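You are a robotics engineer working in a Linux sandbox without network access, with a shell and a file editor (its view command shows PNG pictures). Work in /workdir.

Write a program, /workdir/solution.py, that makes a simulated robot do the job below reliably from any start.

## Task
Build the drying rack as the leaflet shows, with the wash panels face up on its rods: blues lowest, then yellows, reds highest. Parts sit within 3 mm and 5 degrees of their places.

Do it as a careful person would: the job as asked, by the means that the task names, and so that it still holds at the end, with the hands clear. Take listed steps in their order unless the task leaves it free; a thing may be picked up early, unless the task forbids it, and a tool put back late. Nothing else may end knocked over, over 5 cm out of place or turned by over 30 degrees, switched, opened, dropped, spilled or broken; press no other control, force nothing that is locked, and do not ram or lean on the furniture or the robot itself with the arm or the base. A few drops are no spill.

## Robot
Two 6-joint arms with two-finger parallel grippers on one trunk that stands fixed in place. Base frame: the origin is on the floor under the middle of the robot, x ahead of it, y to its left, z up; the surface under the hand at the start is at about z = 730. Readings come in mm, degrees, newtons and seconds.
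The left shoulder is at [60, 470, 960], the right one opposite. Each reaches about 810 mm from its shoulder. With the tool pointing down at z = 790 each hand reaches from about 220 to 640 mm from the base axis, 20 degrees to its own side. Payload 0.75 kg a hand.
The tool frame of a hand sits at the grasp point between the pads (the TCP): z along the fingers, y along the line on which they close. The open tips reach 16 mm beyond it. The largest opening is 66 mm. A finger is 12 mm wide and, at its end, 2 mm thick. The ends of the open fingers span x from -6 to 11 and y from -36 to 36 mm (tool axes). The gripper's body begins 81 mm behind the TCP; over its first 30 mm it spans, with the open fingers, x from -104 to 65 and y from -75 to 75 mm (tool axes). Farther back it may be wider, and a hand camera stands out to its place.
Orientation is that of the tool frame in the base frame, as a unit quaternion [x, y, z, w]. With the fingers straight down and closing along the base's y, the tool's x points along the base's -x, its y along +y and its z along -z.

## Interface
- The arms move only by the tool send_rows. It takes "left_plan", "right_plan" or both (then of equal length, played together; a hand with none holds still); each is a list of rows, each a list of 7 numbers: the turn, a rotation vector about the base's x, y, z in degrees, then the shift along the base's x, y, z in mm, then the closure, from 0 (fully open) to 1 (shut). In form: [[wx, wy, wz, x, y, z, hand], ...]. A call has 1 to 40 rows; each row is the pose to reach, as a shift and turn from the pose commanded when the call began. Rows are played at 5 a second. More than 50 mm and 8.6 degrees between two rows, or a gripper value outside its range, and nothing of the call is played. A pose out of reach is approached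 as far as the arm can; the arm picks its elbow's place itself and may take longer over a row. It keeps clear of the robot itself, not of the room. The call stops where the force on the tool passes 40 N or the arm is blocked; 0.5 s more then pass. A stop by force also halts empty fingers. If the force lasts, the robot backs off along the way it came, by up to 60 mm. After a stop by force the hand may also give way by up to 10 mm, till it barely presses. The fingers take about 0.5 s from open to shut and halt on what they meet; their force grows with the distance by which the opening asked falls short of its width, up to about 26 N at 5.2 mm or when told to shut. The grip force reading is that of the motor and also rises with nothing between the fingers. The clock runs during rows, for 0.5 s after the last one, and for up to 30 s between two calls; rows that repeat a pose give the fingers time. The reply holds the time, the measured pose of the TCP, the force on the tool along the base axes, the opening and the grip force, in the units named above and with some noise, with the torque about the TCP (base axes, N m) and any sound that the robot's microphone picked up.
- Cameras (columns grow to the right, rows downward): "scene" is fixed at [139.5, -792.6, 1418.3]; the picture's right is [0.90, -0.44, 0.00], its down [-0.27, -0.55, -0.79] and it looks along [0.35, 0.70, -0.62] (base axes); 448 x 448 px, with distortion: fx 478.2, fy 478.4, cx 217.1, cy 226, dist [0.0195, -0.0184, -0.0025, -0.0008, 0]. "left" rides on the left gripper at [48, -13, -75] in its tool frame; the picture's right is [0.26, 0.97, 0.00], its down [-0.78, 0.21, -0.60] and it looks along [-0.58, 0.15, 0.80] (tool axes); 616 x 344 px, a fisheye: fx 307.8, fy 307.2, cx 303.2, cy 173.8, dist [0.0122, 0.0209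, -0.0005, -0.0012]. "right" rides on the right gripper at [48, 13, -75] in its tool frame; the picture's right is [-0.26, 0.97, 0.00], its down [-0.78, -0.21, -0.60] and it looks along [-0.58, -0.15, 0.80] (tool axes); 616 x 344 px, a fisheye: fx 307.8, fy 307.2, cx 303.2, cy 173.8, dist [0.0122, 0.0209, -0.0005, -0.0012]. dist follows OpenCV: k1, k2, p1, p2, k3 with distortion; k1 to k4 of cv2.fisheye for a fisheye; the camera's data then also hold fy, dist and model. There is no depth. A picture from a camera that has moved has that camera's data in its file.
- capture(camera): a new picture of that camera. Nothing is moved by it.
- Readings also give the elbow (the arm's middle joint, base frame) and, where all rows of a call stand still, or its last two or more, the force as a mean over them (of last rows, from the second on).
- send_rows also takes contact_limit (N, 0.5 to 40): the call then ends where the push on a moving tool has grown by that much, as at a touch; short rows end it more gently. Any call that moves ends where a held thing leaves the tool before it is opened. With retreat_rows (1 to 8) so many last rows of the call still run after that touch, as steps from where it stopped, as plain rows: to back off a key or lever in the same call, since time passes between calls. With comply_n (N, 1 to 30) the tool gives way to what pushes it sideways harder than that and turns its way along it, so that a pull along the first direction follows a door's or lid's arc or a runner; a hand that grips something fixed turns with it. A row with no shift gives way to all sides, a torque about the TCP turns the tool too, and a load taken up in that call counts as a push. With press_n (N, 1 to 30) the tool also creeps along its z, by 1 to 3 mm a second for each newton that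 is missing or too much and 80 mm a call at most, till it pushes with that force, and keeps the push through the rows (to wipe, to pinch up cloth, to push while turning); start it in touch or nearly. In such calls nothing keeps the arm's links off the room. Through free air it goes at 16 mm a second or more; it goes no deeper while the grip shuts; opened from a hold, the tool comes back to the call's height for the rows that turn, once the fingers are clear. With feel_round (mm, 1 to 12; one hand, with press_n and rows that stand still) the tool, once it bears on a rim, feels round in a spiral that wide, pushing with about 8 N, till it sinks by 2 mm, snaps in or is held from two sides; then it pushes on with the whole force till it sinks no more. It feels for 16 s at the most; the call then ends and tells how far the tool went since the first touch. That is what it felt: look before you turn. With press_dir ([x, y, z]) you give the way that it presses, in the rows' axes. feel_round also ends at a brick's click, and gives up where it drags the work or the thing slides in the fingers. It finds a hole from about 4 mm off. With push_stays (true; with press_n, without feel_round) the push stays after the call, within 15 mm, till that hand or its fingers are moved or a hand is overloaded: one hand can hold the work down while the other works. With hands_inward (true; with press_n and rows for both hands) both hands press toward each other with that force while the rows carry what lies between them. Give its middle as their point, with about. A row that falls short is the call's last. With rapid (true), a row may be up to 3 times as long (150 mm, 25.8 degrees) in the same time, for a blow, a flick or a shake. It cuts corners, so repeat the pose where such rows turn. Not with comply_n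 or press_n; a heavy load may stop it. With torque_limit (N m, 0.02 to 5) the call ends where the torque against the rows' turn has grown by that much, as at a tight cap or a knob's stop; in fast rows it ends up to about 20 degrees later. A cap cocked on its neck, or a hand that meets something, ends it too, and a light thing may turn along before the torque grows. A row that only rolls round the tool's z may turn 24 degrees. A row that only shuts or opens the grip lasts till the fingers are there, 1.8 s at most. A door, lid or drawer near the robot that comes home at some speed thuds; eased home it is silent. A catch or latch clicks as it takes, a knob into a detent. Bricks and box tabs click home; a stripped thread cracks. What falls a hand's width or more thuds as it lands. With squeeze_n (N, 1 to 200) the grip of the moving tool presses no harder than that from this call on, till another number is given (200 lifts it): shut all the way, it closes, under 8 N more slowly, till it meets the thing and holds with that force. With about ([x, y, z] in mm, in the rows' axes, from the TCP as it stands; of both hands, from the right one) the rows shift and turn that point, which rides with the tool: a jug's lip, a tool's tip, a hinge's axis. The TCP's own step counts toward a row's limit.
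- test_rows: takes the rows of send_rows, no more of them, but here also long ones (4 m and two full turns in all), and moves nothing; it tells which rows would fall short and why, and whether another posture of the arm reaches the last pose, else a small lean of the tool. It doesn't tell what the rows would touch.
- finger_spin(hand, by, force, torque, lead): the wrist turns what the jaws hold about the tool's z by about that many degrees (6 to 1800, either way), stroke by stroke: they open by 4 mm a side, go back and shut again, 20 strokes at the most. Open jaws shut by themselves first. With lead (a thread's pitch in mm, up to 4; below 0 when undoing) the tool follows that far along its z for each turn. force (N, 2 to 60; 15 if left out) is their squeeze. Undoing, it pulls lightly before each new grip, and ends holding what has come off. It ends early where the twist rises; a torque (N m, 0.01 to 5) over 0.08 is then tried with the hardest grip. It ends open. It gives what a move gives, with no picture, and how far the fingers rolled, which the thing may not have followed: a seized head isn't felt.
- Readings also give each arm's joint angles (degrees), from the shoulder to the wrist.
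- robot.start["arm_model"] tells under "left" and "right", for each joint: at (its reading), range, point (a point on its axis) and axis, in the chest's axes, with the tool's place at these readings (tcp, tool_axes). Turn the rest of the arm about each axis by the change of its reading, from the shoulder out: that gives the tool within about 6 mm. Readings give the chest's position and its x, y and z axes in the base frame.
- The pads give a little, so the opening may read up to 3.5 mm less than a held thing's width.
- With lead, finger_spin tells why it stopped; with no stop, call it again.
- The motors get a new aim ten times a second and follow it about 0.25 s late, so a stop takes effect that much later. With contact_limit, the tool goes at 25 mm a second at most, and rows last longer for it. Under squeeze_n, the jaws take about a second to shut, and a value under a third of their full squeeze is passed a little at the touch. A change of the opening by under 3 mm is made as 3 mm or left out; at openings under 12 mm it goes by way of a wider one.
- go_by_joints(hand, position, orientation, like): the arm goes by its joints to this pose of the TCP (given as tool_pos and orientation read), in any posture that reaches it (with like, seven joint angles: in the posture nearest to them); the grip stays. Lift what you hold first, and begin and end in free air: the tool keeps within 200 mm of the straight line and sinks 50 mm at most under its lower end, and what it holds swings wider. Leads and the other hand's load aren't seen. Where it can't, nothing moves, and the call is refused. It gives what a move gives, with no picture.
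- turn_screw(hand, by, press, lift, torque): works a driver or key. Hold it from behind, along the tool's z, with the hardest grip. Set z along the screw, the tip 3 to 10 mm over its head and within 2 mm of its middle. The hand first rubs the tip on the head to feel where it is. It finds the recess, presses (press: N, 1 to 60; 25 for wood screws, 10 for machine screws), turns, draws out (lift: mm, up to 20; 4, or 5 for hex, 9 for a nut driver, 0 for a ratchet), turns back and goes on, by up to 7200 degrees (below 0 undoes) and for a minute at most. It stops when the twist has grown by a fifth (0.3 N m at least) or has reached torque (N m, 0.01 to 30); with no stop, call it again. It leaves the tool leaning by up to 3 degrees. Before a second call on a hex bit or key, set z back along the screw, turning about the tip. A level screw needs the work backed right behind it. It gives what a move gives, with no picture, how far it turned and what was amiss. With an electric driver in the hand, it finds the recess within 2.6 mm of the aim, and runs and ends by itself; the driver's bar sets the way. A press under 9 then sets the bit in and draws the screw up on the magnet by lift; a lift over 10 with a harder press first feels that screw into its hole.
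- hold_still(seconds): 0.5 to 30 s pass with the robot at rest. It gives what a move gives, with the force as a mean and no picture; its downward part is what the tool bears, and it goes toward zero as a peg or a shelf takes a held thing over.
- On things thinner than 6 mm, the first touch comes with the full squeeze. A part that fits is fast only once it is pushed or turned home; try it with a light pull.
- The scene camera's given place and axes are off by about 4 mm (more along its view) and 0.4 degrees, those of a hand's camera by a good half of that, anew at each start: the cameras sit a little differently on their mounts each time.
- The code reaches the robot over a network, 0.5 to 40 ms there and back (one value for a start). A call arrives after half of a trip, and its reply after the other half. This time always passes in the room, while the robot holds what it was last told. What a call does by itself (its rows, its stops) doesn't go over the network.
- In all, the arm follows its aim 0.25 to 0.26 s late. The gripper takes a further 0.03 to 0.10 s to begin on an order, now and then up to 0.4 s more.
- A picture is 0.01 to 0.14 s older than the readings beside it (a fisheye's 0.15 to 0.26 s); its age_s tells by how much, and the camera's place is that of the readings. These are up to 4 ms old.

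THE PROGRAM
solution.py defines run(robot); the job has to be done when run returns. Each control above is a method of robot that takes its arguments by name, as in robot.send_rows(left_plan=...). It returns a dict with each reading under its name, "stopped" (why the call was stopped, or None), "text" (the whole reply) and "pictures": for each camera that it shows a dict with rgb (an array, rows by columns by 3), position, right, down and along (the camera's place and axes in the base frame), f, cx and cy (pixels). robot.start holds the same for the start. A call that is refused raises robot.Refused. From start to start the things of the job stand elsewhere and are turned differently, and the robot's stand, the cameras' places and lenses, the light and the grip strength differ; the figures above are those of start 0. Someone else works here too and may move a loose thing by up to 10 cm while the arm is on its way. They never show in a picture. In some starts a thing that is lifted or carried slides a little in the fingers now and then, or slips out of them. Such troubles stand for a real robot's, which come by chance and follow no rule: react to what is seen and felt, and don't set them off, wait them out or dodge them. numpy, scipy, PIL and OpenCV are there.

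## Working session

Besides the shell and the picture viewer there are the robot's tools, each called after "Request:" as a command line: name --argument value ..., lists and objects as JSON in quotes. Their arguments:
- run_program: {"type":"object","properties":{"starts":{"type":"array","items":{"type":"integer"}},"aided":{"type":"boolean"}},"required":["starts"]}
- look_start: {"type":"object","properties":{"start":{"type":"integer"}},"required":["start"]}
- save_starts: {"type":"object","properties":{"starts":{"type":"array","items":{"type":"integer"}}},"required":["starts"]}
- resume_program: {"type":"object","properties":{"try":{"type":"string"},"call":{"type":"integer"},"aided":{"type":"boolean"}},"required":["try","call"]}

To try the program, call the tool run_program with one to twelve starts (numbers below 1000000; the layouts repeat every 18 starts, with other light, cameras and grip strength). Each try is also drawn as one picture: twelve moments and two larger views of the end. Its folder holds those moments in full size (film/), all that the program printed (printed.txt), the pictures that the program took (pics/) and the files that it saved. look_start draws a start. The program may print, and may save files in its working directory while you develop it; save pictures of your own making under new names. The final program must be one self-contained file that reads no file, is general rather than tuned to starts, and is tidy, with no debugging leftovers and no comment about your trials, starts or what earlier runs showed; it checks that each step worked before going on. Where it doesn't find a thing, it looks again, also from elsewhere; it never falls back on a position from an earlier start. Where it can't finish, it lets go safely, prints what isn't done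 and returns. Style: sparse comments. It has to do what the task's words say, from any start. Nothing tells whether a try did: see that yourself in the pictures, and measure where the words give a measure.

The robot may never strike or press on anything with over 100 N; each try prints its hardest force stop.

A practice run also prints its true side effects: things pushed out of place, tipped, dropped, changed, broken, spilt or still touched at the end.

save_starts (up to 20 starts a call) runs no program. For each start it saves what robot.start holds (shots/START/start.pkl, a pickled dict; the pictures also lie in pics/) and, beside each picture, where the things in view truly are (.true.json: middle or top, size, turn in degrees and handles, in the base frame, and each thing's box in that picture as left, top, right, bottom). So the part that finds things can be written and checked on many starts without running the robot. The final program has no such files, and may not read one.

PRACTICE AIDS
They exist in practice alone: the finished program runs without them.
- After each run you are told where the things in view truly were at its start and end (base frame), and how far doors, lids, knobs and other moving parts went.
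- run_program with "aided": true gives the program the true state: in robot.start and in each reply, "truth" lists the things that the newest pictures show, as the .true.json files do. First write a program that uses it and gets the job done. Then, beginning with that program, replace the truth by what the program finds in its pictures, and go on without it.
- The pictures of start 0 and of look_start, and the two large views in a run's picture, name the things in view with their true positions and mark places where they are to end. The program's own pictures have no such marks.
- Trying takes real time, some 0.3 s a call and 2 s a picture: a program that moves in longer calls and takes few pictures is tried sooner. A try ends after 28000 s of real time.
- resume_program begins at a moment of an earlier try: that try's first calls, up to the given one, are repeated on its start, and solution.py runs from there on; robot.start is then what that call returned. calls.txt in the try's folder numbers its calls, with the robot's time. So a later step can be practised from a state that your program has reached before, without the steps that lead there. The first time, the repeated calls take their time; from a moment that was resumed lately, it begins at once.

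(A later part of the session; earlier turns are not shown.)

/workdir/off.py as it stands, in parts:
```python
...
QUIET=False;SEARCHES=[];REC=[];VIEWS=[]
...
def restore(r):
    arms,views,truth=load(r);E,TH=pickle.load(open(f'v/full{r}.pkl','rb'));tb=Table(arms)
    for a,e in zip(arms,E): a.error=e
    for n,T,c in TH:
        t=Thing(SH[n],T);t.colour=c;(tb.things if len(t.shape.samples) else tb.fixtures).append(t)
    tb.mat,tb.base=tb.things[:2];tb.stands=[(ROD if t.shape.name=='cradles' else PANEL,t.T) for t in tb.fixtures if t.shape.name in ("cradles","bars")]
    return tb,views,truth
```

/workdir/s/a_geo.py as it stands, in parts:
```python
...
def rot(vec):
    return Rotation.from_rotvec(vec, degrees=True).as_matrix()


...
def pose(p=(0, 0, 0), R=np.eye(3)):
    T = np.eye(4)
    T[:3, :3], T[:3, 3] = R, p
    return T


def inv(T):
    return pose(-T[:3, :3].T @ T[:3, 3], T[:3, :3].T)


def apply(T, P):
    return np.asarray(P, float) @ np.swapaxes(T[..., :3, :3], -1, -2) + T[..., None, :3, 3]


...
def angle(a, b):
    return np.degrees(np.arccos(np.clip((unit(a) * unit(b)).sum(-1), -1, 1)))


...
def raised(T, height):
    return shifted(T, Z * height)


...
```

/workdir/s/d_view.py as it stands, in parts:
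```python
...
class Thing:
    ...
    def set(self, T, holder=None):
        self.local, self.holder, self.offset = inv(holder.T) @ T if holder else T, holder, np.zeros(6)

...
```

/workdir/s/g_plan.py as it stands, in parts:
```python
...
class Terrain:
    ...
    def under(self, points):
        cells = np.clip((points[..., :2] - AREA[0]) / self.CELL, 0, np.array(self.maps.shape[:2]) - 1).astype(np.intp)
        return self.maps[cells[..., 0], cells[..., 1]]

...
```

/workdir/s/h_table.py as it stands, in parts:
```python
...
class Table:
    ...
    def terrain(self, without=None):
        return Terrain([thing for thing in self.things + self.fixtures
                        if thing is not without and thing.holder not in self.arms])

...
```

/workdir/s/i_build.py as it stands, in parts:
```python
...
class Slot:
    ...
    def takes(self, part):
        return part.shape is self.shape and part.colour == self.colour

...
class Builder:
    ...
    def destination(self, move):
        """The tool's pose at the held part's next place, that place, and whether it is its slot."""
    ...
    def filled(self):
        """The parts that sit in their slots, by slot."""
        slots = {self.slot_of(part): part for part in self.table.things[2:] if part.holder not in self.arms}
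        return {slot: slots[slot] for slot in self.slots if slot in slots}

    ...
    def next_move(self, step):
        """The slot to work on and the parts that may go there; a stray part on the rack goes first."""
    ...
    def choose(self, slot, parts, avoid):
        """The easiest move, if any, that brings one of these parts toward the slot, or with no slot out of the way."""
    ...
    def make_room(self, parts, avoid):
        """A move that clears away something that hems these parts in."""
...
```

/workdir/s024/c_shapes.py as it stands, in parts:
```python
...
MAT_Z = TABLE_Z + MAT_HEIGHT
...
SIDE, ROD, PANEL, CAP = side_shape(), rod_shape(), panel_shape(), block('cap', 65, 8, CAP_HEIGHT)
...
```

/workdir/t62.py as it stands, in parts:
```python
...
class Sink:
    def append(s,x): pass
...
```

```bash
cd /workdir && cat s/e_find.py s/h_table.py
```

```text
# ---------------------------------------------------------------- finding things

AREA = np.array([(150.0, -660.0), (860.0, 740.0)])
UPRIGHT, LYING = np.eye(3), rot(X * 90)
# How a top looks from above: weight of its edges, then brightness + j saturation inside and around it.
LOOKS = {BASE: (0.2, 1 - 2j, -1 - 2j), MAT: (1, -1j, 1j), PANEL: (1, 0.5 + 0.25j, -0.4),
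         SIDE: (1, 0.3 + 0.3j, -0.3), CAP: (1, -0.3 + 0.6j, 0), ROD: (1, 0.6 - 0.6j, -0.6)}


def line_map(image):
    """Thin lines as complex numbers of their doubled direction, about equally strong whatever their contrast."""
    doubled = -((cv2.Sobel(image, cv2.CV_32F, 1, 0) - 1j * cv2.Sobel(image, cv2.CV_32F, 0, 1)) ** 2).sum(2)
    strength = np.sqrt(np.abs(doubled)) / (30 + image.max(2))
    ridge = np.maximum(strength - cv2.GaussianBlur(strength, (0, 0), 1.5), 0)
    lines = doubled / (np.abs(doubled) + 1e-6) * ridge ** 2 / (ridge ** 2 + 0.15 ** 2)
    return cv2.GaussianBlur(lines.real, (0, 0), 0.8) + 1j * cv2.GaussianBlur(lines.imag, (0, 0), 0.8)


def overlay(views, plane, xs, ys, known):
    """Lines and colours of all views, laid over each other on a plane, without the known things."""
    total = np.zeros((3, len(xs), len(ys)), np.complex64)
    for view in views:
        camera = view.camera()
        *foot, drop = apply(inv(plane), camera[:3, 3])[0]
        i, j = (slice(*np.searchsorted(axis, at + max(1.6 * drop, 300) * np.array([-1, 1]))) for axis, at in zip((xs, ys), foot))
        points = apply(plane, np.stack(np.broadcast_arrays(xs[i, None], ys[j], 0), -1))
        if min(points.shape) < 3 or drop < 30:
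            continue
        seen = apply(inv(camera), points)
        uv = view.project(seen)
        shown = view.shows(uv)
        shown[shown] = ~hidden(view, camera[:3, 3], points[shown] * 1.05 - camera[:3, 3] * 0.05, known)
        weight = cv2.erode(shown.astype(np.float32), None) * drop ** 2 * 4e4 / (seen * seen).sum(-1) ** 2
        patch = view.sample(uv)
        bright = patch.max(2) + 1
        colour = bright / 255 - 0.5 + 1j * (0.7 - patch.min(2) / bright)
        total[:, i, j] += weight * np.stack([line_map(patch), colour, np.ones_like(colour)])
    return total[:2] / (total[2].real + 0.08)


def pattern(shape, R, top, cell):
    """Points and weights of the top of a shape that rests turned by R."""
    point, tangent, out = (a @ R.T for a in shape.outline(R.T @ (Z * 1e5 + [1, 1, 0])))
    keep = (np.abs(point[:, 2] - top) < 1) & (np.abs(tangent[:, 2]) < 0.1)
    point, tangent, out = point[keep, :2], tangent[keep] @ [1, 1j, 0], unit(out[keep, :2])
    rim = out.any(1)
    edge, inner, outer = LOOKS[shape]
    inset = {BASE: 20, PANEL: 8}.get(shape, 2 * cell)
    bands = np.vstack([point[rim] - inset * out[rim], point[rim] + inset * out[rim]])
    return ((point @ [1, 1j], -edge * tangent ** 2 / len(point)),
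            (bands @ [1, 1j], np.repeat([inner, outer], rim.sum()) / rim.sum()))


def proposals(shape, R, floor, views, count, area=AREA, cell=5.0, known=()):
    """The likeliest level poses of a shape turned by R and resting at that height, best first, with their scores."""
    heights = shape.body.reshape(-1, 3) @ R[2] if shape is not ROD else np.array([-ROD_RADIUS, 0])
    maps = overlay(views, pose(Z * (floor + np.ptp(heights))), *(np.arange(*ends, cell) for ends in area.T), known)
    size = [fft.next_fast_len(n + 30) for n in maps.shape[1:]]
    spectra, patterns = fft.fft2(maps, size), pattern(shape, R, heights.max(), cell)
    best, best_yaw = np.full(size, -9, np.float32), np.zeros(size, np.float32)
    whole = 180 if R is UPRIGHT and shape is not PANEL else 360
    for yaw in np.arange(-90, whole - 90, min(3, 100 * cell / shape.radius)):
        turn, kernels = np.exp(1j * np.radians(yaw)), np.zeros_like(spectra)
        for kernel, (points, weights), factor in zip(kernels, patterns, (turn ** 2, 1)):
            cells = np.round(points * turn / cell)
            np.add.at(kernel, (cells.real.astype(int) % size[0], cells.imag.astype(int) % size[1]), weights * factor)
        score = fft.ifft2((spectra * fft.fft2(kernels).conj()).sum(0)).real
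        best_yaw[score > best] = yaw
        best = np.maximum(best, score)
    peaks = np.argwhere(best == cv2.dilate(best, np.ones((9, 9))))
    peaks = peaks[np.argsort(-best[tuple(peaks.T)])[:count]]
    return [(best[i, j], pose((*area[0] + [i * cell, j * cell], floor - heights.min()), rot(Z * best_yaw[i, j]) @ R))
            for i, j in peaks]


def fit(thing, starts, doubt, views, others, reaches=(6, 4, 3, 2)):
    """Fits a thing from each of the starts (in its holder's frame) and keeps the best, the first at a tie."""
    results = []
    for start in starts:
        thing.local, thing.offset, thing.doubt = start, np.zeros(6), doubt
        adjust([thing], views, [thing], others, reaches)
        score = evidence(thing, views, others) if len(starts) > 1 else 0
        results.append((score + (0.1 * abs(score) + 2) * (not results), thing.local))
    thing.local, thing.offset = max(results, key=lambda result: result[0])[1], np.zeros(6)
    return support(thing, views, others)[0]


def tilts(T, shape):
    """Starts for a thing that may lean on something."""
    return [raised(T @ about(shape.middle, [roll, pitch, 0]), dz)
            for roll, pitch, dz in [(0, 0, 0), (0, 0, 6), (0, 0, -6), (13, 0, 0), (-13, 0, 0), (0, 6, 0), (0, -6, 0)]]


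def rod_offset(T, views, others):
    """How far a rod lies along its axis from T, by where its gleam ends; None if no view shows an end squarely."""
    shifts, total, weights = span(-12, 12, 0.25), 0, 0
    for view, end in itertools.product(views, (-1, 1)):
        camera = view.camera()
        eye = apply(inv(T), camera[:3, 3])[0] - end * ROD.high[0] * X
        spokes = rot(X * span(-70, 70, 10)[:, None]) @ unit(eye * [0, 1, 1])
        points = apply(T, end * (ROD.high[0] + shifts)[:, None, None] * X + 4.8 * spokes)
        uv = view.project(apply(inv(camera), points))
        shown = view.shows(uv) & ~hidden(view, camera[:3, 3], points.reshape(-1, 3), others).reshape(len(shifts), -1)
        stripes = shown[np.abs(shifts + 1) < 5].all(0)
        if stripes.sum() > 10 and 78 < angle(eye, end * X) < 125 and norm(eye) < 290:
            strip = view.sample(uv)[:, stripes]
            strip -= strip.mean(1, keepdims=True)
            gleam = strip[np.abs(shifts + 5) < 1].mean(0)
            likeness = (strip * gleam).mean((1, 2)) / ((gleam ** 2).mean() + 15 ** 2)
            fading = np.clip(np.pad(likeness[:-6] - likeness[6:], 3), 0, 0.6) * (shifts > -5)
            total, weights = total + fading[::end], weights + likeness[np.abs(shifts + 5) < 1].mean()
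    return shifts[gaussian_filter1d(total, 4).argmax()] if weights > 0.6 else None


def fit_roll(cap, views, others):
    """Finds which way up a cap is: its edges tell the broad faces from the narrow ones, dark spots show its holes."""
    def darkness(turn):
        T, found = cap.T @ turn, []
        for view, x in itertools.product(views, (-PEG_X, PEG_X)):
            camera, points = view.camera(), apply(T, np.outer([x, x - 8, x + 8], X))
            uv = view.project(apply(inv(camera), points))
            if (angle(camera[:3, 3] - points[0], -T[:3, 2]) < 69 and view.shows(uv).all()
                    and not hidden(view, camera[:3, 3], points, others).any()):
                hole, *face = view.sample(uv[None])[0].sum(1) + 1
                found.append(np.clip(0.75 - hole / min(face), -0.25, 0.4))
        return np.mean(found or 0)

    fit(cap, [cap.local, cap.local @ about(CAP.middle, X * 90)], (2, 2, 1, 0.5, 0.5, 1.5), views, others)
    cap.local = cap.local @ max(np.eye(4), about(CAP.middle, X * 180), key=darkness)


def paint_hue(panel, views, others):
    """The hue of a panel's wash, from its least bleached pictures."""
    points, colours = apply(panel.T, grid(span(-45, 35, 10), span(-15, 15, 10), [PANEL_HEIGHT])), []
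    for view in views:
        if in_sight(view, panel):
            camera = view.camera()
            uv = view.project(apply(inv(camera), points))
            colours += list(view.sample(uv[None])[0][view.shows(uv) & ~hidden(view, camera[:3, 3], points, others)])
    colours = np.array(sorted(colours, key=sum) or [np.zeros(3)])
    return cv2.cvtColor(colours[:len(colours) // 2 + 1].mean(0, dtype=np.float32)[None, None], cv2.COLOR_RGB2HSV)[0, 0, 0]


# ---------------------------------------------------------------- what is where

PARTS = {PANEL: 6, SIDE: 6, CAP: 2, ROD: 6}
HUES = {'ultramarine': 238, 'phthalo': 196, 'gamboge': 43, 'lemon': 58, 'scarlet': 4, 'rose': 340}
# How a part may rest: its turn, and the height that it rests at.
RESTS = {PANEL: [(UPRIGHT, MAT_Z + STANDS[PANEL][1]), (UPRIGHT, MAT_Z), (UPRIGHT, TABLE_Z)],
         ROD: [(UPRIGHT, MAT_Z + STANDS[ROD][1]), (UPRIGHT, MAT_Z), (UPRIGHT, TABLE_Z)],
         SIDE: [(UPRIGHT, MAT_Z), (UPRIGHT, TABLE_Z), (LYING, TABLE_Z), (LYING, MAT_Z)],
         CAP: [(UPRIGHT, MAT_Z), (UPRIGHT, TABLE_Z), (LYING, TABLE_Z), (LYING, MAT_Z)]}


class Table:
    """The things on the table, as the hand cameras have shown them."""

    def __init__(self, arms):
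        self.arms, self.things, self.fixtures, self.stands = arms, [], [Thing(BODY, pose())], []
        self.mat = self.base = None
        self.pictures = 0

    def picture(self, arm):
        self.pictures += 1
        return View(arm, arm.robot.capture(camera=arm.name)['pictures'][arm.name], self.pictures)

    def parts(self, shape):
        return [thing for thing in self.things if thing.shape is shape]

    def area(self):
        """The mat and the table around it, whose near edge is close to the mat's."""
        corners = apply(self.mat.T, MAT.corners[0])[:, :2]
        return np.array([corners.min(0) - [45, 220], corners.max(0) + [190, 220]])

    def terrain(self, without=None):
        return Terrain([thing for thing in self.things + self.fixtures
                        if thing is not without and thing.holder not in self.arms])

    def calibrate(self, views):
        """Finds the base and the mat, and with them the errors of both arms."""
        for _, T in proposals(BASE, UPRIGHT, MAT_Z, views, 3):
            for arm in self.arms:
                arm.error, arm.offset = np.zeros(15), np.zeros(15)
            base = Thing(BASE, T, (30, 30, 0.05, 0.05, 0.05, 10))
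            adjust(self.arms + [base], views, [base], [], (45, 35, 25, 18, 12, 8))
            mat = Thing(MAT, proposals(MAT, UPRIGHT, TABLE_Z, views, 1)[0][1], (30, 30, 0.01, 0.001, 0.001, 5))
            adjust(self.arms + [base, mat], views, [base, mat], [base], (20, 15, 12, 8, 8, 5, 4, 3, 3, 2, 2))
            shares = [support(thing, views, [base])[0].mean() for thing in (base, mat)]
            log('calibrate', 100 * np.array(shares))  # dev
            if min(shares) > 0.55:
                self.mat, self.base, self.things = mat, base, [mat, base]
                return True
        return False

    def find_leaflet(self, views):
        """It leans behind the mat, on the plane where the print of all views comes to match."""
        def ink(foot, half):
            ys = np.arange(-half, half, 3.0)
            lines = overlay(views, foot @ pose(R=rot(Y * (LEAFLET_LEAN - 90))), np.arange(0, 150, 3.0), ys, self.things)[0]
            amount = np.convolve((np.abs(lines) ** 2).mean(0), np.ones(LEAFLET_WIDTH // 3), 'same')
            return amount.max(), foot @ pose(Y * ys[amount.argmax()])

        foot = ink(self.mat.T @ pose(X * (MAT.high[0] + 60)), 700)[1]
        for shift, turn in ((15, 0), (0, 4), (5, 0), (0, 1.5)):
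            tries = [ink(foot @ pose(X * k * shift, rot(Z * k * turn)), 270) for k in range(-3, 4)]
            foot = max(tries, key=lambda entry: entry[0])[1]
        self.fixtures.append(Thing(LEAFLET, foot))

    def align(self, view):
        """Lays a new view onto the known things, and follows the base, which slides easily."""
        self.base.doubt, self.base.offset = (2, 2, 0.05, 0.02, 0.02, 1), np.zeros(6)
        adjust([view, self.base], [view], [thing for thing in self.things if thing.holder not in self.arms],
               self.things, (7, 5, 4, 3, 2, 2))
        view.arm.slack = view.slack

    def rack(self):
        return [self.base] + [thing for thing in self.things if thing.holder is self.base and thing.shape in (SIDE, CAP)]

    def align_to_rack(self, views, without):
        for view in views:
            view.offset = np.zeros(6)
        adjust(views, views, [thing for thing in self.rack() if thing is not without], self.things, (3, 2, 2))

    def find_base(self, views):
        before = self.base.local
        for T in [before] + [T for _, T in proposals(BASE, UPRIGHT, MAT_Z, views, 4, self.area())]:
            self.base.local, self.base.doubt, self.base.offset = T, (10, 10, 0.05, 0.02, 0.02, 5), np.zeros(6)
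            adjust([self.base], views, self.rack(), self.things, (16, 11, 8, 5, 4, 3, 2, 2))
            if borne_out(self.rack(), views, self.things):
                return True
        self.base.local = before
        return False

    def on_rack(self, part):
        return inside(apply(inv(self.base.T) @ part.T, part.shape.skin), BASE.body + [[0, 0, 0], [0, 0, 300]], 3).any()

    def lift_out(self, part):
        """Corrects a fit that has sunk into the mat or the table."""
        sunk = -Terrain([self.mat]).room(part.T[None], part.shape.skin)[0, 0]
        part.set(raised(part.T, max(0, sunk)))

    def pinned(self, part):
        """Whether something lies on the part."""
        swept = np.vstack([apply(raised(part.T, dz), part.shape.skin) for dz in range(2, 20, 2)])
        return any(other.middle[2] > part.middle[2] + 2 and inside(apply(inv(other.T), swept), other.shape.body, -0.3).any()
                   for other in self.things[2:])

    def rests(self, shape, area):
        """How a part may lie there after a fall: on any face, on anything broad enough."""
        heights = self.terrain().under(grid(*(span(*ends, 3) for ends in area.T)))[:, 0]
        floors, counts = np.unique(np.round(heights[heights < MAT_Z + 150] / 3) * 3, return_counts=True)
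        turns = (UPRIGHT, LYING) if shape in (SIDE, CAP) else (UPRIGHT,)
        return RESTS[shape] + [(R, floor) for floor in floors[(counts > 50) & (floors > MAT_Z + 3)] for R in turns]

    def refine(self, views):
        for thing in self.things:
            thing.offset = np.zeros(6)
        adjust(self.arms + self.things + views, views, self.things, self.things, (4, 3, 2, 2))

    def name_panels(self, views):
        panels = [panel for panel in self.parts(PANEL) if panel.colour is None]
        names = [name for name in HUES if name not in [panel.colour for panel in self.parts(PANEL)]]
        hues = np.array([paint_hue(panel, views, self.things) for panel in panels])
        misfit = wrapped(hues[:, None] - np.array([HUES[name] for name in names])) ** 2
        for i, j in zip(*linear_sum_assignment(misfit)):
            panels[i].colour = names[j]
            log('panel', names[j], hues[i], panels[i].middle)  # dev

    def note_stands(self):
        for shape, (stand, height) in STANDS.items():
            for part in self.parts(shape):
                if abs(part.T[2, 3] - ROD_RADIUS * (shape is ROD) - MAT_Z - height) < 2:
                    self.fixtures.append(Thing(stand, part.T))
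                    self.stands.append((shape, part.T))

    def overlaps(self, thing):
        points = apply(thing.T, thing.shape.skin)
        if points[:, 2].min() < TABLE_Z - 4 or inside(apply(inv(self.mat.T), points), MAT.body, -4).any():
            return True
        return any(inside(apply(inv(other.T), points), other.shape.body, -1).mean() > 0.06
                   or norm(other.middle - thing.middle) < 8 for other in self.things[1:])

    def find(self, shape, views, area, rests, leaning):
        """Adds the missing parts of a shape that the views show; returns the likely places of others."""
        wanted, found, terrain = PARTS[shape] - len(self.parts(shape)), [], self.terrain() if leaning else None
        for R, floor in rests if wanted else []:
            for score, T in proposals(shape, R, floor, views, wanted + 2, area, 2.0, self.things[1:]):
                thing = Thing(shape, T)
                thing.since = views[0].number
                if not self.overlaps(thing):
                    shares = self.fit_found(thing, views, terrain)
                    found.append((shares.mean() + score * (1.5 if shape is ROD else 0.3), thing, shares, score))
        doubtful = []
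        for _, thing, shares, score in sorted(found, key=lambda entry: -entry[0]):
            if len(self.parts(shape)) < PARTS[shape] and not self.overlaps(thing):
                log('  found', shape.name, 100 * shares, 100 * score, thing.middle, rotvec(thing.T[:3, :3]), certain(shape, shares, score))  # dev
                if certain(shape, shares, score):
                    self.things.append(thing)
                else:
                    doubtful.append(thing.middle)
        return doubtful if len(self.parts(shape)) < PARTS[shape] else []

    def fit_found(self, thing, views, terrain):
        """Fits a part level, and with a terrain also leaning."""
        starts = [thing.T, thing.T @ pose(R=rot(Z * 180))] if thing.shape is PANEL else [thing.T]
        shares = fit(thing, sorted(starts, key=lambda T: -T[0, 0]), LEVEL, views, self.things)
        if terrain and 0.25 < shares.mean() < 0.72:
            level = thing.local
            starts = [terrain.rested(level, thing.shape)] + tilts(level, thing.shape)
            tilted = fit(thing, starts, FREE, views, self.things, (11, 8, 6, 4, 3, 2, 2))
            if tilted.mean() > shares.mean() + 0.1:
                return tilted
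            thing.local, thing.doubt = level, LEVEL
        return shares

    def find_all(self, views, area):
        """The plain cases first, so that they no longer hide the hard ones."""
        for shape in PARTS:
            self.find(shape, views, area, RESTS[shape][:1], False)
        return [place for shape in PARTS for place in self.find(shape, views, area, RESTS[shape], True)[:2]]

    def berths(self, shape, terrain, on_base, R, yaws):
        """Free places to put a part down between two grips, turned by R, each with a penalty."""
        spots = grid(span(-140, 140, 10), span(-400, 400, 12), yaws)
        spots = spots[np.argsort(np.abs(spots[:, 1] + self.mat.T[1, 3]) + np.random.default_rng(0).uniform(0, 330, len(spots)))]
        corners = shape.boxes.reshape(-1, 3) @ R.T
        low, high = corners.min(0), corners.max(0)
        sole = grid(span(low[0], high[0], 8), span(low[1], high[1], 8), [0]) @ R
        poses = np.tile(np.eye(4), (len(spots), 1, 1))
        poses[:, :3, :3], poses[:, :2, 3] = rot(spots[:, 2:] * Z) @ R, spots[:, :2]
        poses = raised(self.mat.T @ poses, MAT_HEIGHT + (ROD_RADIUS if shape is ROD else -low[2]))
        found = []
        for T in np.array_split(poses, 20):
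            ground = terrain.under(apply(T, sole))
            floor = ground[..., 0].max(1)
            tight, snug, close = (ground[..., 2:5].max(1) > floor[:, None] + Terrain.MARGINS[2:5, 1] + 1).T
            free = (np.abs(floor - MAT_Z) < 1) | (np.abs(floor - MAT_Z - BASE_HEIGHT) < 1) & (shape is SIDE and on_base)
            free &= (ground[..., 0].min(1) > floor - 1) & ~tight
            found += zip(raised(T, (floor - MAT_Z)[:, None])[free], 3 * (shape in STANDS) + (3 * snug + close)[free])
        vacant = [T for kind, T in self.stands if kind is shape and terrain.under(apply(T, sole))[:, 0].max() < T[2, 3] + 2]
        return found[:300] + found[300::40] + [(T, 0) for T in vacant]

    def perches(self, height, terrain):
        """Free places on the rack's rods where a panel can wait for the other hand, each with a penalty."""
        found = []
        for x, y, yaw in grid((0, -12), span(-48, 48, 12), span(-40, 40, 10)):
            local = pose((x, y, height), rot(Z * yaw))
            T = self.base.T @ local
            if (np.abs(apply(local, PANEL.skin)[:, 1]).max() < STACK_Y - 14
                    and terrain.under(apply(T, PANEL.skin))[:, 2].max() < T[2, 3] + 4.5):
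                found.append((T, abs(x) / 12 + abs(yaw) / 20))
        return found


def borne_out(things, views, others):
    """Whether the views show these things where they are thought to be; None if they show too little of them."""
    hits, counts = np.sum([(shares * counts, counts) for shares, counts in (support(t, views, others) for t in things)], 0)
    if counts.sum() < 25:
        return None
    return bool((hits > 0.38 * counts)[counts > 12].all() and hits.sum() > 0.5 * counts.sum())


def certain(shape, shares, score):
    """Whether edges and colours leave no doubt that a thing is there."""
    return shares.min() > 0.53 and shares.mean() > (0.6 if shape is PANEL else 0.66) and score > (0.72 if shape is ROD else 0.25)
```

```bash
cd /workdir && cat s/a_geo.py s/g_plan.py; cat t10.py
```

```text
"""Builds the drying rack: looks the table over, then moves one part at a time and checks it."""
import functools
import itertools

import cv2
import numpy as np
from scipy import fft
from scipy.linalg import block_diag
from scipy.ndimage import gaussian_filter1d
from scipy.optimize import linear_sum_assignment, linprog
from scipy.spatial.transform import Rotation

X, Y, Z = np.eye(3)
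DOWN = np.diag([-1.0, 1.0, -1.0])
TABLE_Z = 730.0
norm = np.linalg.norm


# ---------------------------------------------------------------- geometry (mm, degrees)

def rot(vec):
    return Rotation.from_rotvec(vec, degrees=True).as_matrix()


def rotvec(R):
    return Rotation.from_matrix(R).as_rotvec(degrees=True)


def pose(p=(0, 0, 0), R=np.eye(3)):
    T = np.eye(4)
    T[:3, :3], T[:3, 3] = R, p
    return T


def inv(T):
    return pose(-T[:3, :3].T @ T[:3, 3], T[:3, :3].T)


def apply(T, P):
    return np.asarray(P, float) @ np.swapaxes(T[..., :3, :3], -1, -2) + T[..., None, :3, 3]


def unit(v):
    return v / np.maximum(norm(v, axis=-1, keepdims=True), 1e-9)


def angle(a, b):
    return np.degrees(np.arccos(np.clip((unit(a) * unit(b)).sum(-1), -1, 1)))


def shifted(T, d):
    T = T.copy()
    T[..., :3, 3] += d
    return T


def nudged(T, d):
    """T shifted by d[:3] and turned about its own origin by d[3:], in the outer axes."""
    return pose(T[:3, 3] + d[:3], rot(d[3:]) @ T[:3, :3])


def raised(T, height):
    return shifted(T, Z * height)


def about(point, turn):
    """The motion that turns about this point."""
    return pose(point, rot(turn)) @ pose(-np.asarray(point))


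def gap(A, B):
    """The nudge that takes B to A."""
    return np.r_[A[:3, 3] - B[:3, 3], rotvec(A[:3, :3] @ B[:3, :3].T)]


def grid(*axes):
    return np.stack(np.meshgrid(*axes, indexing='ij'), -1).reshape(-1, len(axes)).astype(float)


def span(low, high, step):
    return np.linspace(low, high, int(np.ceil(abs(high - low) / step)) + 1)


def wrapped(degrees):
    return (degrees + 180) % 360 - 180


def hand_pose(p, yaw=0, tilt=0, lean=0):
    return pose(p, rot(Z * yaw) @ rot(X * lean) @ rot(-Y * tilt) @ DOWN)


# ---------------------------------------------------------------- planning

class Terrain:
    """The height of all that stands on the table, grown by a row of margins."""
    CELL = 2.0
    # Margin beside and above things, and the cost of breaking it.
    MARGINS = np.array([(0, 0, np.inf), (3, 0, 25), (5, 2.5, 4), (10, 5, 1), (16, 5, 0.5), (20, 18, 0.2)])
    TOUCH, SWAY, TRAVEL = 0, 4, 5

    def __init__(self, things):
        height = np.full(((AREA[1] - AREA[0]) / self.CELL).astype(int), TABLE_Z, np.float32)
        boxes = [corners for thing in things for corners in apply(thing.T, thing.shape.corners)]
        for corners in sorted(boxes, key=lambda corners: corners[:, 2].max()):
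            cells = np.round(((corners[:, :2] - AREA[0]) / self.CELL - 0.5) * 16).astype(np.int32)
            cv2.fillConvexPoly(height, cv2.convexHull(cells[:, ::-1].copy()), corners[:, 2].max(), shift=4)
        discs = [cv2.getStructuringElement(cv2.MORPH_ELLIPSE, (2 * int(r / self.CELL) + 1,) * 2) for r in self.MARGINS[:, 0]]
        self.maps = np.dstack([cv2.dilate(height, disc) + np.float32(lift) for disc, lift in zip(discs, self.MARGINS[:, 1])])
        self.maps[..., self.TRAVEL] = np.maximum(self.maps[..., self.TRAVEL], MAT_Z + SIDE_HEIGHT + PEG_HEIGHT + 6)

    def under(self, points):
        cells = np.clip((points[..., :2] - AREA[0]) / self.CELL, 0, np.array(self.maps.shape[:2]) - 1).astype(np.intp)
        return self.maps[cells[..., 0], cells[..., 1]]

    def room(self, T, points):
        """How far the points clear each margin, for each pose."""
        found = [np.zeros((0, len(self.MARGINS)))]
        for start in range(0, len(T), 200):
            at = apply(T[start:start + 200], points)
            found.append((at[..., 2:] - self.under(at)).min(1))
        return np.vstack(found)

    def rested(self, T, shape):
        """The pose in which a part would come to lie, dropped there."""
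        points = apply(T, shape.skin)
        centre = apply(T, shape.middle)[0]
        arms = np.c_[np.ones(len(points)), (points - centre)[:, :2]]
        lift, *slope = linprog([1, 0, 0], -arms, points[:, 2] - self.under(points)[:, 0],
                               bounds=[(None, None), (-0.7, 0.7), (-0.7, 0.7)]).x
        turn = np.degrees(np.arctan([slope[1], -slope[0], 0]) if shape is not ROD else
                          np.cross(T[:3, 0], Z) * np.arctan(slope @ T[:2, 0]))
        return raised(about(centre, turn) @ T, lift)

    def cost(self, T, points):
        return np.where(self.room(T, points) < 0, self.MARGINS[:, 2], 0).max(1)


class Grasp:
    """A pose of the tool in a part's frame, with the finger tips `bite` past the point of contact."""

    def __init__(self, R, contact, bite, width, opening, cost, seats=True, press=0.0):
        self.pose, self.contact = pose(contact, R) @ pose(Z * bite - TIP), pose(contact)
        self.width, self.opening, self.cost, self.seats, self.press = width, opening, cost, seats, press
        self.leeway = min(1, (opening - width) / 9)


@functools.cache
def grasps(shape):
    """Across the thickness, with an offset and a tilt; also those that stand a side up or tip a cap over."""
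    # Width, height of the contact, bite, offsets, and openings with their costs.
    width, z, deep, offsets, openings = {
        SIDE: (16, 27, 9, (0, 14, -14, 45, -45, -58), {38: 0, 26: 1.5}),
        CAP: (16, 11, 7, (0, 20, -20, 40, -40, -56), {38: 0, 26: 1.5}),
        ROD: (10, 0, 6.5, (0, 25, -25, 50, -50, -85), {28: 0, 19: 3}),
        PANEL: (52, 1.5, 6.5, (0, 14, -14, 49, -49), {WIDE: 0, 60: 2})}[shape]
    turns = [(x, 0, tilt) for x in offsets for tilt in (0, 12, -12, 22, -22, -32, -42)] + [(0, 180, 0)] * (shape is PANEL)
    found = []
    for (x, yaw, tilt), opening in itertools.product(turns, openings):
        R, cost = rot(Z * yaw) @ rot(Y * tilt) @ DOWN, (x / 25) ** 2 + openings[opening] + yaw / 180
        found.append(Grasp(R, (x, 0, z), deep, width, opening, cost))
        # What lies flat on the mat is taken with the lowest corners of the tips touching it.
        shallow = (z - shape.low[2] - 0.6 - np.ptp(FINGER[0, 1:3]) / 2 * abs(R[2, 0])) / -R[2, 2]
        if shape in STANDS and (abs(x) < 30 or x == offsets[-1]):
            found.append(Grasp(R, (x, 0, z), shallow, width, opening, cost + 5 + abs(tilt) / 8, press=1.0 * (shape is PANEL) + 0.5))
    if shape is SIDE:
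        found += [Grasp(rot(X * roll) @ rot(Z * 90) @ DOWN, (0, 0, 31.5), 4, 45, 50, 7, seats=False)
                  for roll in (0, 25, -25, 38, -38, 45, -45, 52, -52)]
        found += [Grasp(rot(X * roll) @ rot(Y * tilt) @ DOWN, (x, 0, 18), 3, SIDE_HEIGHT, 50, 2 + abs(x) / 20, seats=False)
                  for roll, tilt, x in grid((90, -90), (0, 20, -20, -33, -45), (0, 17, -17))]
    if shape is CAP:
        found += [Grasp(rot(X * roll) @ rot(Y * tilt) @ DOWN, (x, 0, 9), -1.5, 16 if roll == 180 else CAP_HEIGHT, 26, 2 + abs(x) / 12, seats=False)
                  for roll, tilt, x in grid((90, -90, 180), (0, -18, -36), (0, 25, -25, -50))]
    return [grasp for grasp in found if not inside(apply(inv(grasp.pose), shape.skin), HAND, 6).any()]


def inside(points, boxes, margin):
    return ((points[:, None] > boxes[:, 0] - margin) & (points[:, None] < boxes[:, 1] + margin)).all(2).any(1)


@functools.cache
def symmetries(shape):
    yaws, rolls = (0,) if shape is PANEL else (0, 180), (0, 12, -12, 24, -24) if shape is ROD else (0,)
    return np.array([pose(R=rot(Z * yaw) @ rot(X * roll)) for yaw in yaws for roll in rolls])


def awkwardness(arm, T, opening, terrain):
    """The cost of these tool poses, and of coming straight down to them."""
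    cost = np.maximum(arm.strain(T), arm.strain(raised(T, 30)))
    fine = cost < 20
    cost[fine] += terrain.cost(T[fine], hand_points(opening))
    return np.where(fine, cost, np.inf)


class Plan:
    """The cheapest ways to bring a part to its goal: at once, or by way of berths and the other hand.

    With no goal, any berth will do from which the part can be taken again.
    With tipping, a cap is let go on one edge, to fall onto its next face.
    """

    def __init__(self, arms, shape, goal, berths, terrain, tipping):
        self.shape, self.terrain = shape, terrain
        self.holds = list(itertools.product(arms, grasps(shape)))
        self.places, penalties = map(np.array, zip(*([] if goal is None else [(goal, 0)]) + berths))
        self.is_goal = (np.arange(len(penalties)) == 0) & (goal is not None)
        self.own = np.array([grasp.cost + 4 for _, grasp in self.holds])
        # A panel may fall the last few millimetres onto the mat, where the finger tips have no room.
        self.drops = 8.0 * ((self.places[:, 2:3, 3:] < MAT_Z + 1) & (shape is PANEL))
        self.releases = np.array([raised(T @ about((0, -8, CAP_HEIGHT * (T[2, 2] < 0.5)), X * 33), 0.7) if tipping and not final else T
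                                  for T, final in zip(self.places, self.is_goal)])
        picks = self.costs(self.places, terrain).min(1)
        puts = self.costs(raised(self.releases, self.drops[:, 0]), terrain).min(1) if tipping or self.drops.any() else picks.copy()
        puts[np.ix_(self.is_goal, [not grasp.seats for _, grasp in self.holds])] = np.inf
        self.remaining = penalties + picks.min(1) if goal is None else np.where(self.is_goal, 0, np.inf)
        for _ in range(4):
            ways = puts + self.remaining[:, None]
            self.onward, self.direct = ways.min(0), self.is_goal[ways.argmin(0)]
            self.remaining = np.minimum(self.remaining, (picks + self.own + self.onward).min(1) + penalties)

    def costs(self, poses, terrain):
        """By pose, symmetry and hold."""
        alike = poses[:, None] @ symmetries(self.shape)
        return np.stack([awkwardness(arm, alike @ grasp.pose, grasp.opening, terrain) for arm, grasp in self.holds], -1)

    def pick(self, part, terrain, avoid):
        """The cost of the whole way for this part, and the move to begin with."""
        # Beside something tall the hand may lean away from it: a narrow part turns with the closing pads.
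        pivot = Z * self.holds[0][1].contact[2, 3]
        leans = np.array([0] if self.shape is PANEL else [0, 12, -12, 22, -22, 32, -32])
        poses = np.array([raised(part.T @ about(pivot, X * lean), abs(lean) / 7) for lean in leans])
        total = self.costs(poses, terrain) + self.own + self.onward + [avoid.count(hold) * 4 for hold in self.holds]
        total[1:] += np.abs(leans[1:, None, None]) / 3 + [6 if grasp.seats else np.inf for _, grasp in self.holds]
        k, s, h = np.unravel_index(total.argmin(), total.shape)
        symmetry = symmetries(self.shape)[s]
        return total[k, s, h], Move(part, *self.holds[h], symmetry, inv(part.T @ symmetry) @ poses[k] @ symmetry, self.direct[h])

    def put(self, move):
        """The remaining cost for the part in the hand, where it is let go and comes to rest, and whether that is the goal."""
        alike = self.releases[:, None] @ symmetries(self.shape)
        # The planned grasp stands in where the part has shifted in the fingers and just misses every place.
        actual, planned = (awkwardness(move.arm, raised(alike @ grasp, self.drops), move.grasp.opening, self.terrain)
                           for grasp in (inv(move.part.local), move.grasp.pose))
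        total = np.minimum(actual, planned + 15) + self.remaining[:, None]
        total[self.is_goal] += 0 if move.grasp.seats else np.inf
        p, s = np.unravel_index(total.argmin(), total.shape)
        return total[p, s], alike[p, s], self.places[p] @ symmetries(self.shape)[s], self.is_goal[p]


class Move:
    """One part's way from a grip to a release."""

    def __init__(self, part, arm, grasp, symmetry, lean, direct):
        self.part, self.arm, self.grasp, self.symmetry, self.lean, self.direct = part, arm, grasp, symmetry, lean, direct
        self.slot = self.origin = self.held = None

    def play(self, lengthwise=0.4):
        """The way that the held part may slide down between the pads, and the doubt about its pose."""
        down, lever = unit(-self.arm.T[2, :3] * [1, 0, 1]), self.part.local[:3, 3] - PADS
        return down, np.array([np.r_[shift, 0, 0, 0] for shift in (3 * down, lengthwise * np.cross(Y, down), 0.3 * Y)]
                              + [np.r_[np.radians(np.cross(turn, lever)), turn] for turn in (3 * Y, 0.6 * X, 0.6 * Z)])

exec(open('off.py').read())
# planner dry run on the surveyed starts
def dry(B):
    out=[]
    try:
        while step:=next((s for s in B.steps if any(x not in B.filled() for x in s)),None):
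            slot,parts=B.next_move(step);m=B.choose(slot,parts,[]) or B.make_room(parts,[]);arm,part,grasp=m.arm,m.part,m.grasp
            part.local=part.local@m.symmetry;m.origin=part.T@grasp.pose,part.T
            part.holder,part.local,arm.load=arm,inv(grasp.pose),part
            tool,T,final=B.destination(m);arm.load=None;part.set(T)
            g=gap(grasp.pose,pose(R=DOWN));out.append('%s%s%s%s'%(arm.name[0].upper(),part.shape.name[0],'%d/%d'%(g[0],-g[4]) if grasp.seats else 'T' if grasp.width==45 else 'F','' if final else '*'))
            if len(out)>36: break
    except Stuck as e: out.append(repr(e))
    return out
if __name__=='__main__' and 'lib' not in sys.argv:
  for r in [int(a) for a in sys.argv[1:]] or RUNS:
    tb,views,truth=restore(r);B=Builder(tb.arms[0].robot);B.arms=tb.arms;B.table=tb;QUIET=True;t0=time.time()
    out=dry(B);print(r,len(out),'%.0fs'%(time.time()-t0),*out)
```

```bash
cd /workdir && export OMP_NUM_THREADS=1 && cat off.py | head -70; cat rp.py; (time python t10.py 0 38 > o1.txt 2>&1 &) ; time python t10.py 19 161; sleep 20; cat o1.txt
```

```text
# offline harness
import pickle,glob,time,sys,os,collections
import numpy as np
np.set_printoptions(precision=1,suppress=True,linewidth=220)
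QUIET=False;SEARCHES=[];REC=[];VIEWS=[]
def log(*a):
    if not QUIET: print(*[('%.1f'%x if isinstance(x,(float,np.floating)) else x) for x in a])
for f in sorted(glob.glob(os.environ.get('SRC','s')+'/[a-y]_*.py')): exec(compile(open(f).read(),f,'exec'))
RUNS=[0,19,38,61,80,100,120,140,161]
class Rob: pass
def load(r,run='010'):
    st,LOG=pickle.load(open(f'runs/{run}_start{r}/log.pkl','rb'));rob=Rob();rob.start=st;arms={h:Arm(rob,h,s) for h,s in(('left',1),('right',-1))};views=[];truth={}
    for k,(h,pic,o,tr,cmd) in enumerate(LOG):
        arms[h].note(o);views.append(View(arms[h],pic,k+1))
        for t in tr: truth[(t['name'],tuple(np.round(np.array(t['centre'])/3)))]=t
    return list(arms.values()),views,list(truth.values())
def draw(view,things,scale=2,mask=False):
    im=cv2.resize((255*(view.image[:,:,::-1]/65280.)**.8).astype(np.uint8),None,fx=scale,fy=scale,interpolation=cv2.INTER_CUBIC)
    if mask:
        cs,_=cv2.findContours(view.clear,cv2.RETR_LIST,cv2.CHAIN_APPROX_NONE);cv2.drawContours(im,[((c+.5)*scale).astype(np.int32) for c in cs],-1,(255,0,255),1)
    for t in things:
        if not in_sight(view,t): continue
        e=Edges(view,t,things)
        if not len(e): continue
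        d=e.match(2)
        for u,ok in zip((e.uv+.5)*scale-.5,np.abs(d)<1+e.slop): cv2.circle(im,(int(round(u[0]*16)),int(round(u[1]*16))),16,(0,255,0) if ok else (0,0,255),-1,cv2.LINE_AA,4)
    return im[::-1,::-1]
def tile(ims,cols,out='v/a.png'):
    ims=list(ims)+[ims[0]*0]*(-len(ims)%cols);cv2.imwrite(out,np.vstack([np.hstack(ims[i:i+cols]) for i in range(0,len(ims),cols)]))
SH={s.name:s for s in(BODY,MAT,BASE,SIDE,ROD,PANEL,CAP,LEAFLET,STANDS[ROD][0],STANDS[PANEL][0])}
def restore(r):
    arms,views,truth=load(r);E,TH=pickle.load(open(f'v/full{r}.pkl','rb'));tb=Table(arms)
    for a,e in zip(arms,E): a.error=e
    for n,T,c in TH:
        t=Thing(SH[n],T);t.colour=c;(tb.things if len(t.shape.samples) else tb.fixtures).append(t)
    tb.mat,tb.base=tb.things[:2];tb.stands=[(ROD if t.shape.name=='cradles' else PANEL,t.T) for t in tb.fixtures if t.shape.name in ("cradles","bars")]
    return tb,views,truth
# replay a recorded run offline: B=replay('011_start0',upto=call)
exec(open('off.py').read())
class Done(BaseException): pass
class Replay:
    class Refused(Exception): pass
    def __init__(s,d,upto):
        s.d='runs/'+d;s.start,s.rec=pickle.load(open(s.d+'/rec.pkl','rb'));s.i=0;s.upto=min(upto,len(s.rec))
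        s.pics=[f for f in sorted(glob.glob(s.d+'/pics/*.png'),key=lambda f:int(os.path.basename(f).split('_')[0])) if not os.path.basename(f).startswith('000')]
    def __getattr__(s,n):
        def f(**k):
            if s.i>=s.upto: raise Done
            if n=='capture':
                while s.i<s.upto-1 and s.rec[s.i][0]!=n: s.i+=1;print('skip call',s.i)
            elif s.rec[s.i][0]=='capture':
                print('extra call',s.i);return [o for m,_,o in s.rec[:s.i] if m!='capture'][-1]
            m,_,o=s.rec[s.i];s.i+=1
            if m=='capture':
                j=sum(r[0]=='capture' for r in s.rec[:s.i])-1
                o=dict(o,pictures={c:dict(p,rgb=cv2.imread(s.pics[j])[:,:,::-1]) for c,p in o['pictures'].items()})
            return o
        return f
VIEWS=[]
def replay(d,upto=10**9,show=10**9):
    global log,ROB
    ROB=Replay(d,upto);B=Builder(ROB)
    def log(*a):
        if ROB.i>=show: print(ROB.i,*[('%.1f'%x if isinstance(x,(float,np.floating)) else x) for x in a])
    try: B.build()
    except (Done,Stuck,Halted) as e: print('ended',repr(e))
    return B
def state(n):
    view,S=[x for x in VIEWS if x[0].number==n][0];out=[]
    for t,l,h in S:
        c=Thing(t.shape,l);c.holder=h if isinstance(h,Arm) else None
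        if isinstance(h,Thing): c.local=[x[1] for x in S if x[0] is h][0]@l
        out.append(c)
    return view,out
def show(ns,cols=3,scale=1,marks=True):
    tile([draw(state(n)[0],state(n)[1] if marks else [],scale) for n in ns],cols)
class _P(pickle.Pickler):
    def persistent_id(s,o): return ('S',o.name) if isinstance(o,Shape) else ('R','') if isinstance(o,Replay) else None
class _U(pickle.Unpickler):
    def persistent_load(s,p): return SH[p[1]] if p[0]=='S' else None
def keep(o,f): _P(open(f,'wb')).dump(o)
def back(f): return _U(open(f,'rb')).load()
19 28 148s Ls-46/32 LsT* Rs-15/32 Rr-25/21 Rr0/12 Rp-53/42 Rp-2/32 Ls-46/32 Ls0/21* Rs-14/21 Lr0/21* Rr-25/21 Lr-27/32 Rp3/0* Rp-53/42 Rp-2/32 Ls-16/42 LsT* Rs-14/21 Lr0/21* Rr-25/21 Lr0/21* Rr0/21 Rp-13/12* Rp-53/42 Rp-2/32 Lc-24/42 Rc-39/12
161 24 85s Ls1/12 Ls-12/12* Rs0/21 Lr0/12 Lr0/12 Rp-51/32 Rp0/21 Ls1/12 Ls3/0* Rs-12/12 Lr-24/12 Lr0/12 Rp3/0* Rp-51/32 Rp0/21 Ls-12/12 Ls3/0* Rs-12/12 Lr-24/12 Lr0/12 Rp-53/42 Rp0/21 Lc-39/12 Rc-39/12
0 25 83s Ls-14/21 Ls-14/21* Rs1/12 Rr0/12 Rr0/12 Rp0/21 Rp0/12 Ls-14/21 Ls1/12* Rs1/12 Lr31/-21 Lr-24/12 Rp3/0* Rp-2/32 Rp0/12 Ls-14/21 LsT* Rs1/12 Lr31/-21 Lr-24/12 Rp3/0* Rp-2/32 Rp0/12 Lc-39/12 Rc-39/12
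38 26 90s Ls1/12 Ls-12/12* Rs-15/32 Lr0/12 Lr0/12 Rp-51/32* Lp-49/21 Rp-51/32 Ls-12/12 Ls3/0* Rs-14/21 Lr-24/12 Lr0/12 Rp-51/32* Lp-49/21 Rp-51/32 Ls-12/12 LsT* Rs-15/32 Lr6/-21 Lr0/12 Rp-53/42* Lp-49/21 Rp-53/42 Lc-39/12 Rc-22/32
real	2m53.850s
user	2m48.048s
sys	0m4.028s

real	3m53.596s
user	3m46.903s
sys	0m4.911s
```

```bash
cd /workdir && export OMP_NUM_THREADS=1 && cat > t71.py <<'E'
sys_argv=__import__('sys').argv;sys_argv.append('lib')
exec(open('t10.py').read())
# rolled caps: planner dry run
rng=np.random.default_rng(int(sys.argv[1]))
for r in [int(a) for a in sys.argv[2:-1]]:
  for trial in range(3):
    tb,views,truth=restore(r);B=Builder(tb.arms[0].robot);B.arms=tb.arms;B.table=tb;QUIET=True
    used=[]
    for slot in B.slots[:-1]:
        p=next(p for p in tb.things[2:] if slot.takes(p) and p not in used);used.append(p);p.set(tb.base.T@slot.local,tb.base)
    cap=next(p for p in tb.parts(CAP) if p not in used)
    roll=[90,-90,180][trial]
    for _ in range(200):
        xy=tb.base.T[:2,3]+rng.uniform([-170,-260],[100,260]);R=rot(Z*rng.uniform(0,360))@rot(X*roll)
        T=pose((*xy,0),R);sk=apply(T,CAP.skin);T=raised(T,MAT_Z-sk[:,2].min())
        g=tb.terrain(cap).under(apply(T,CAP.skin))[:,0]
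        if abs(g-MAT_Z).max()<1: break
    cap.set(T);t0=time.time();out=[]
    try:
        while B.slots[-1] not in B.filled() and len(out)<6:
            slot,parts=B.next_move(B.steps[-1]);m=B.choose(slot,parts,[]) or B.make_room(parts,[]);arm,part,grasp=m.arm,m.part,m.grasp
            part.local=part.local@m.symmetry;m.origin=part.T@grasp.pose,part.T
            part.holder,part.local,arm.load=arm,inv(grasp.pose),part
            tool,T,final=B.destination(m);arm.load=None;part.set(T)
            out.append('%s%s[%s lean%.0f up%.0f %s]'%(arm.name[0].upper(),part.shape.name[0],'seat' if grasp.seats else 'w%d'%grasp.width,angle(tool[:3,2],-Z),T[2,2],'final' if final else np.round(T[:2,3])))
    except Stuck as e: out.append(repr(e))
    print(r,roll,np.round(xy),'%.0fs'%(time.time()-t0),*out,flush=True)
E
(python t71.py 1 0 38 61 > o1.txt 2>&1 &) ; python t71.py 2 19 161 100; sleep 5; cat o1.txt
```

```text
19 90 [ 506. -155.] 35s Rc[w18 lean37 up-0 [439. -78.]] Rc[w18 lean57 up1 [450. -42.]] Rc[seat lean12 up1 final]
19 -90 [460.   2.] 16s Rc[w18 lean57 up1 [450. -42.]] Rc[seat lean12 up1 final]
19 180 [606. 193.] 8s Stuck('a cap is out of reach')
161 90 [472. 210.] 36s Lc[w18 lean57 up1 [345. 406.]] Lc[seat lean0 up1 [358.  24.]] Rc[seat lean12 up1 final]
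161 -90 [453. 210.] 36s Lc[w18 lean57 up1 [526. 395.]] Lc[seat lean0 up1 [358.  24.]] Rc[seat lean12 up1 final]
161 180 [ 361. -234.] 12s Stuck('a cap is out of reach')
100 90 [409. 309.] 27s Lc[w18 lean57 up1 [493. 442.]] Lc[seat lean12 up1 final]
100 -90 [313.  76.] 26s Lc[w18 lean57 up1 [493. 442.]] Lc[seat lean12 up1 final]
100 180 [423. 343.] 52s Lc[w16 lean57 up-0 [473. 478.]] Lc[w18 lean57 up1 [493. 442.]] Lc[seat lean12 up1 final]
0 90 [478. 191.] 37s Lc[w18 lean57 up1 [493. 357.]] Lc[seat lean0 up1 [354.  -1.]] Rc[seat lean12 up1 final]
0 -90 [347.  88.] 35s Lc[w18 lean57 up1 [493. 357.]] Lc[seat lean0 up1 [354.  -1.]] Rc[seat lean12 up1 final]
0 180 [351. -28.] 56s Lc[w16 lean57 up0 [464. 310.]] Lc[w18 lean57 up1 [493. 357.]] Lc[seat lean0 up1 [354.  -1.]] Rc[seat lean12 up1 final]
38 90 [440. 123.] 21s Lc[w18 lean57 up1 [406.  94.]] Rc[seat lean32 up1 final]
38 -90 [426. -14.] 21s Lc[w18 lean57 up1 [406.  94.]] Rc[seat lean32 up1 final]
38 180 [383. -73.] 41s Rc[w16 lean57 up0 [386.  46.]] Lc[w18 lean57 up1 [396.  58.]] Rc[seat lean32 up1 final]
61 90 [443. 232.] 38s Lc[w18 lean57 up1 [479. 456.]] Lc[seat lean0 up1 [310.  73.]] Rc[seat lean12 up1 final]
```

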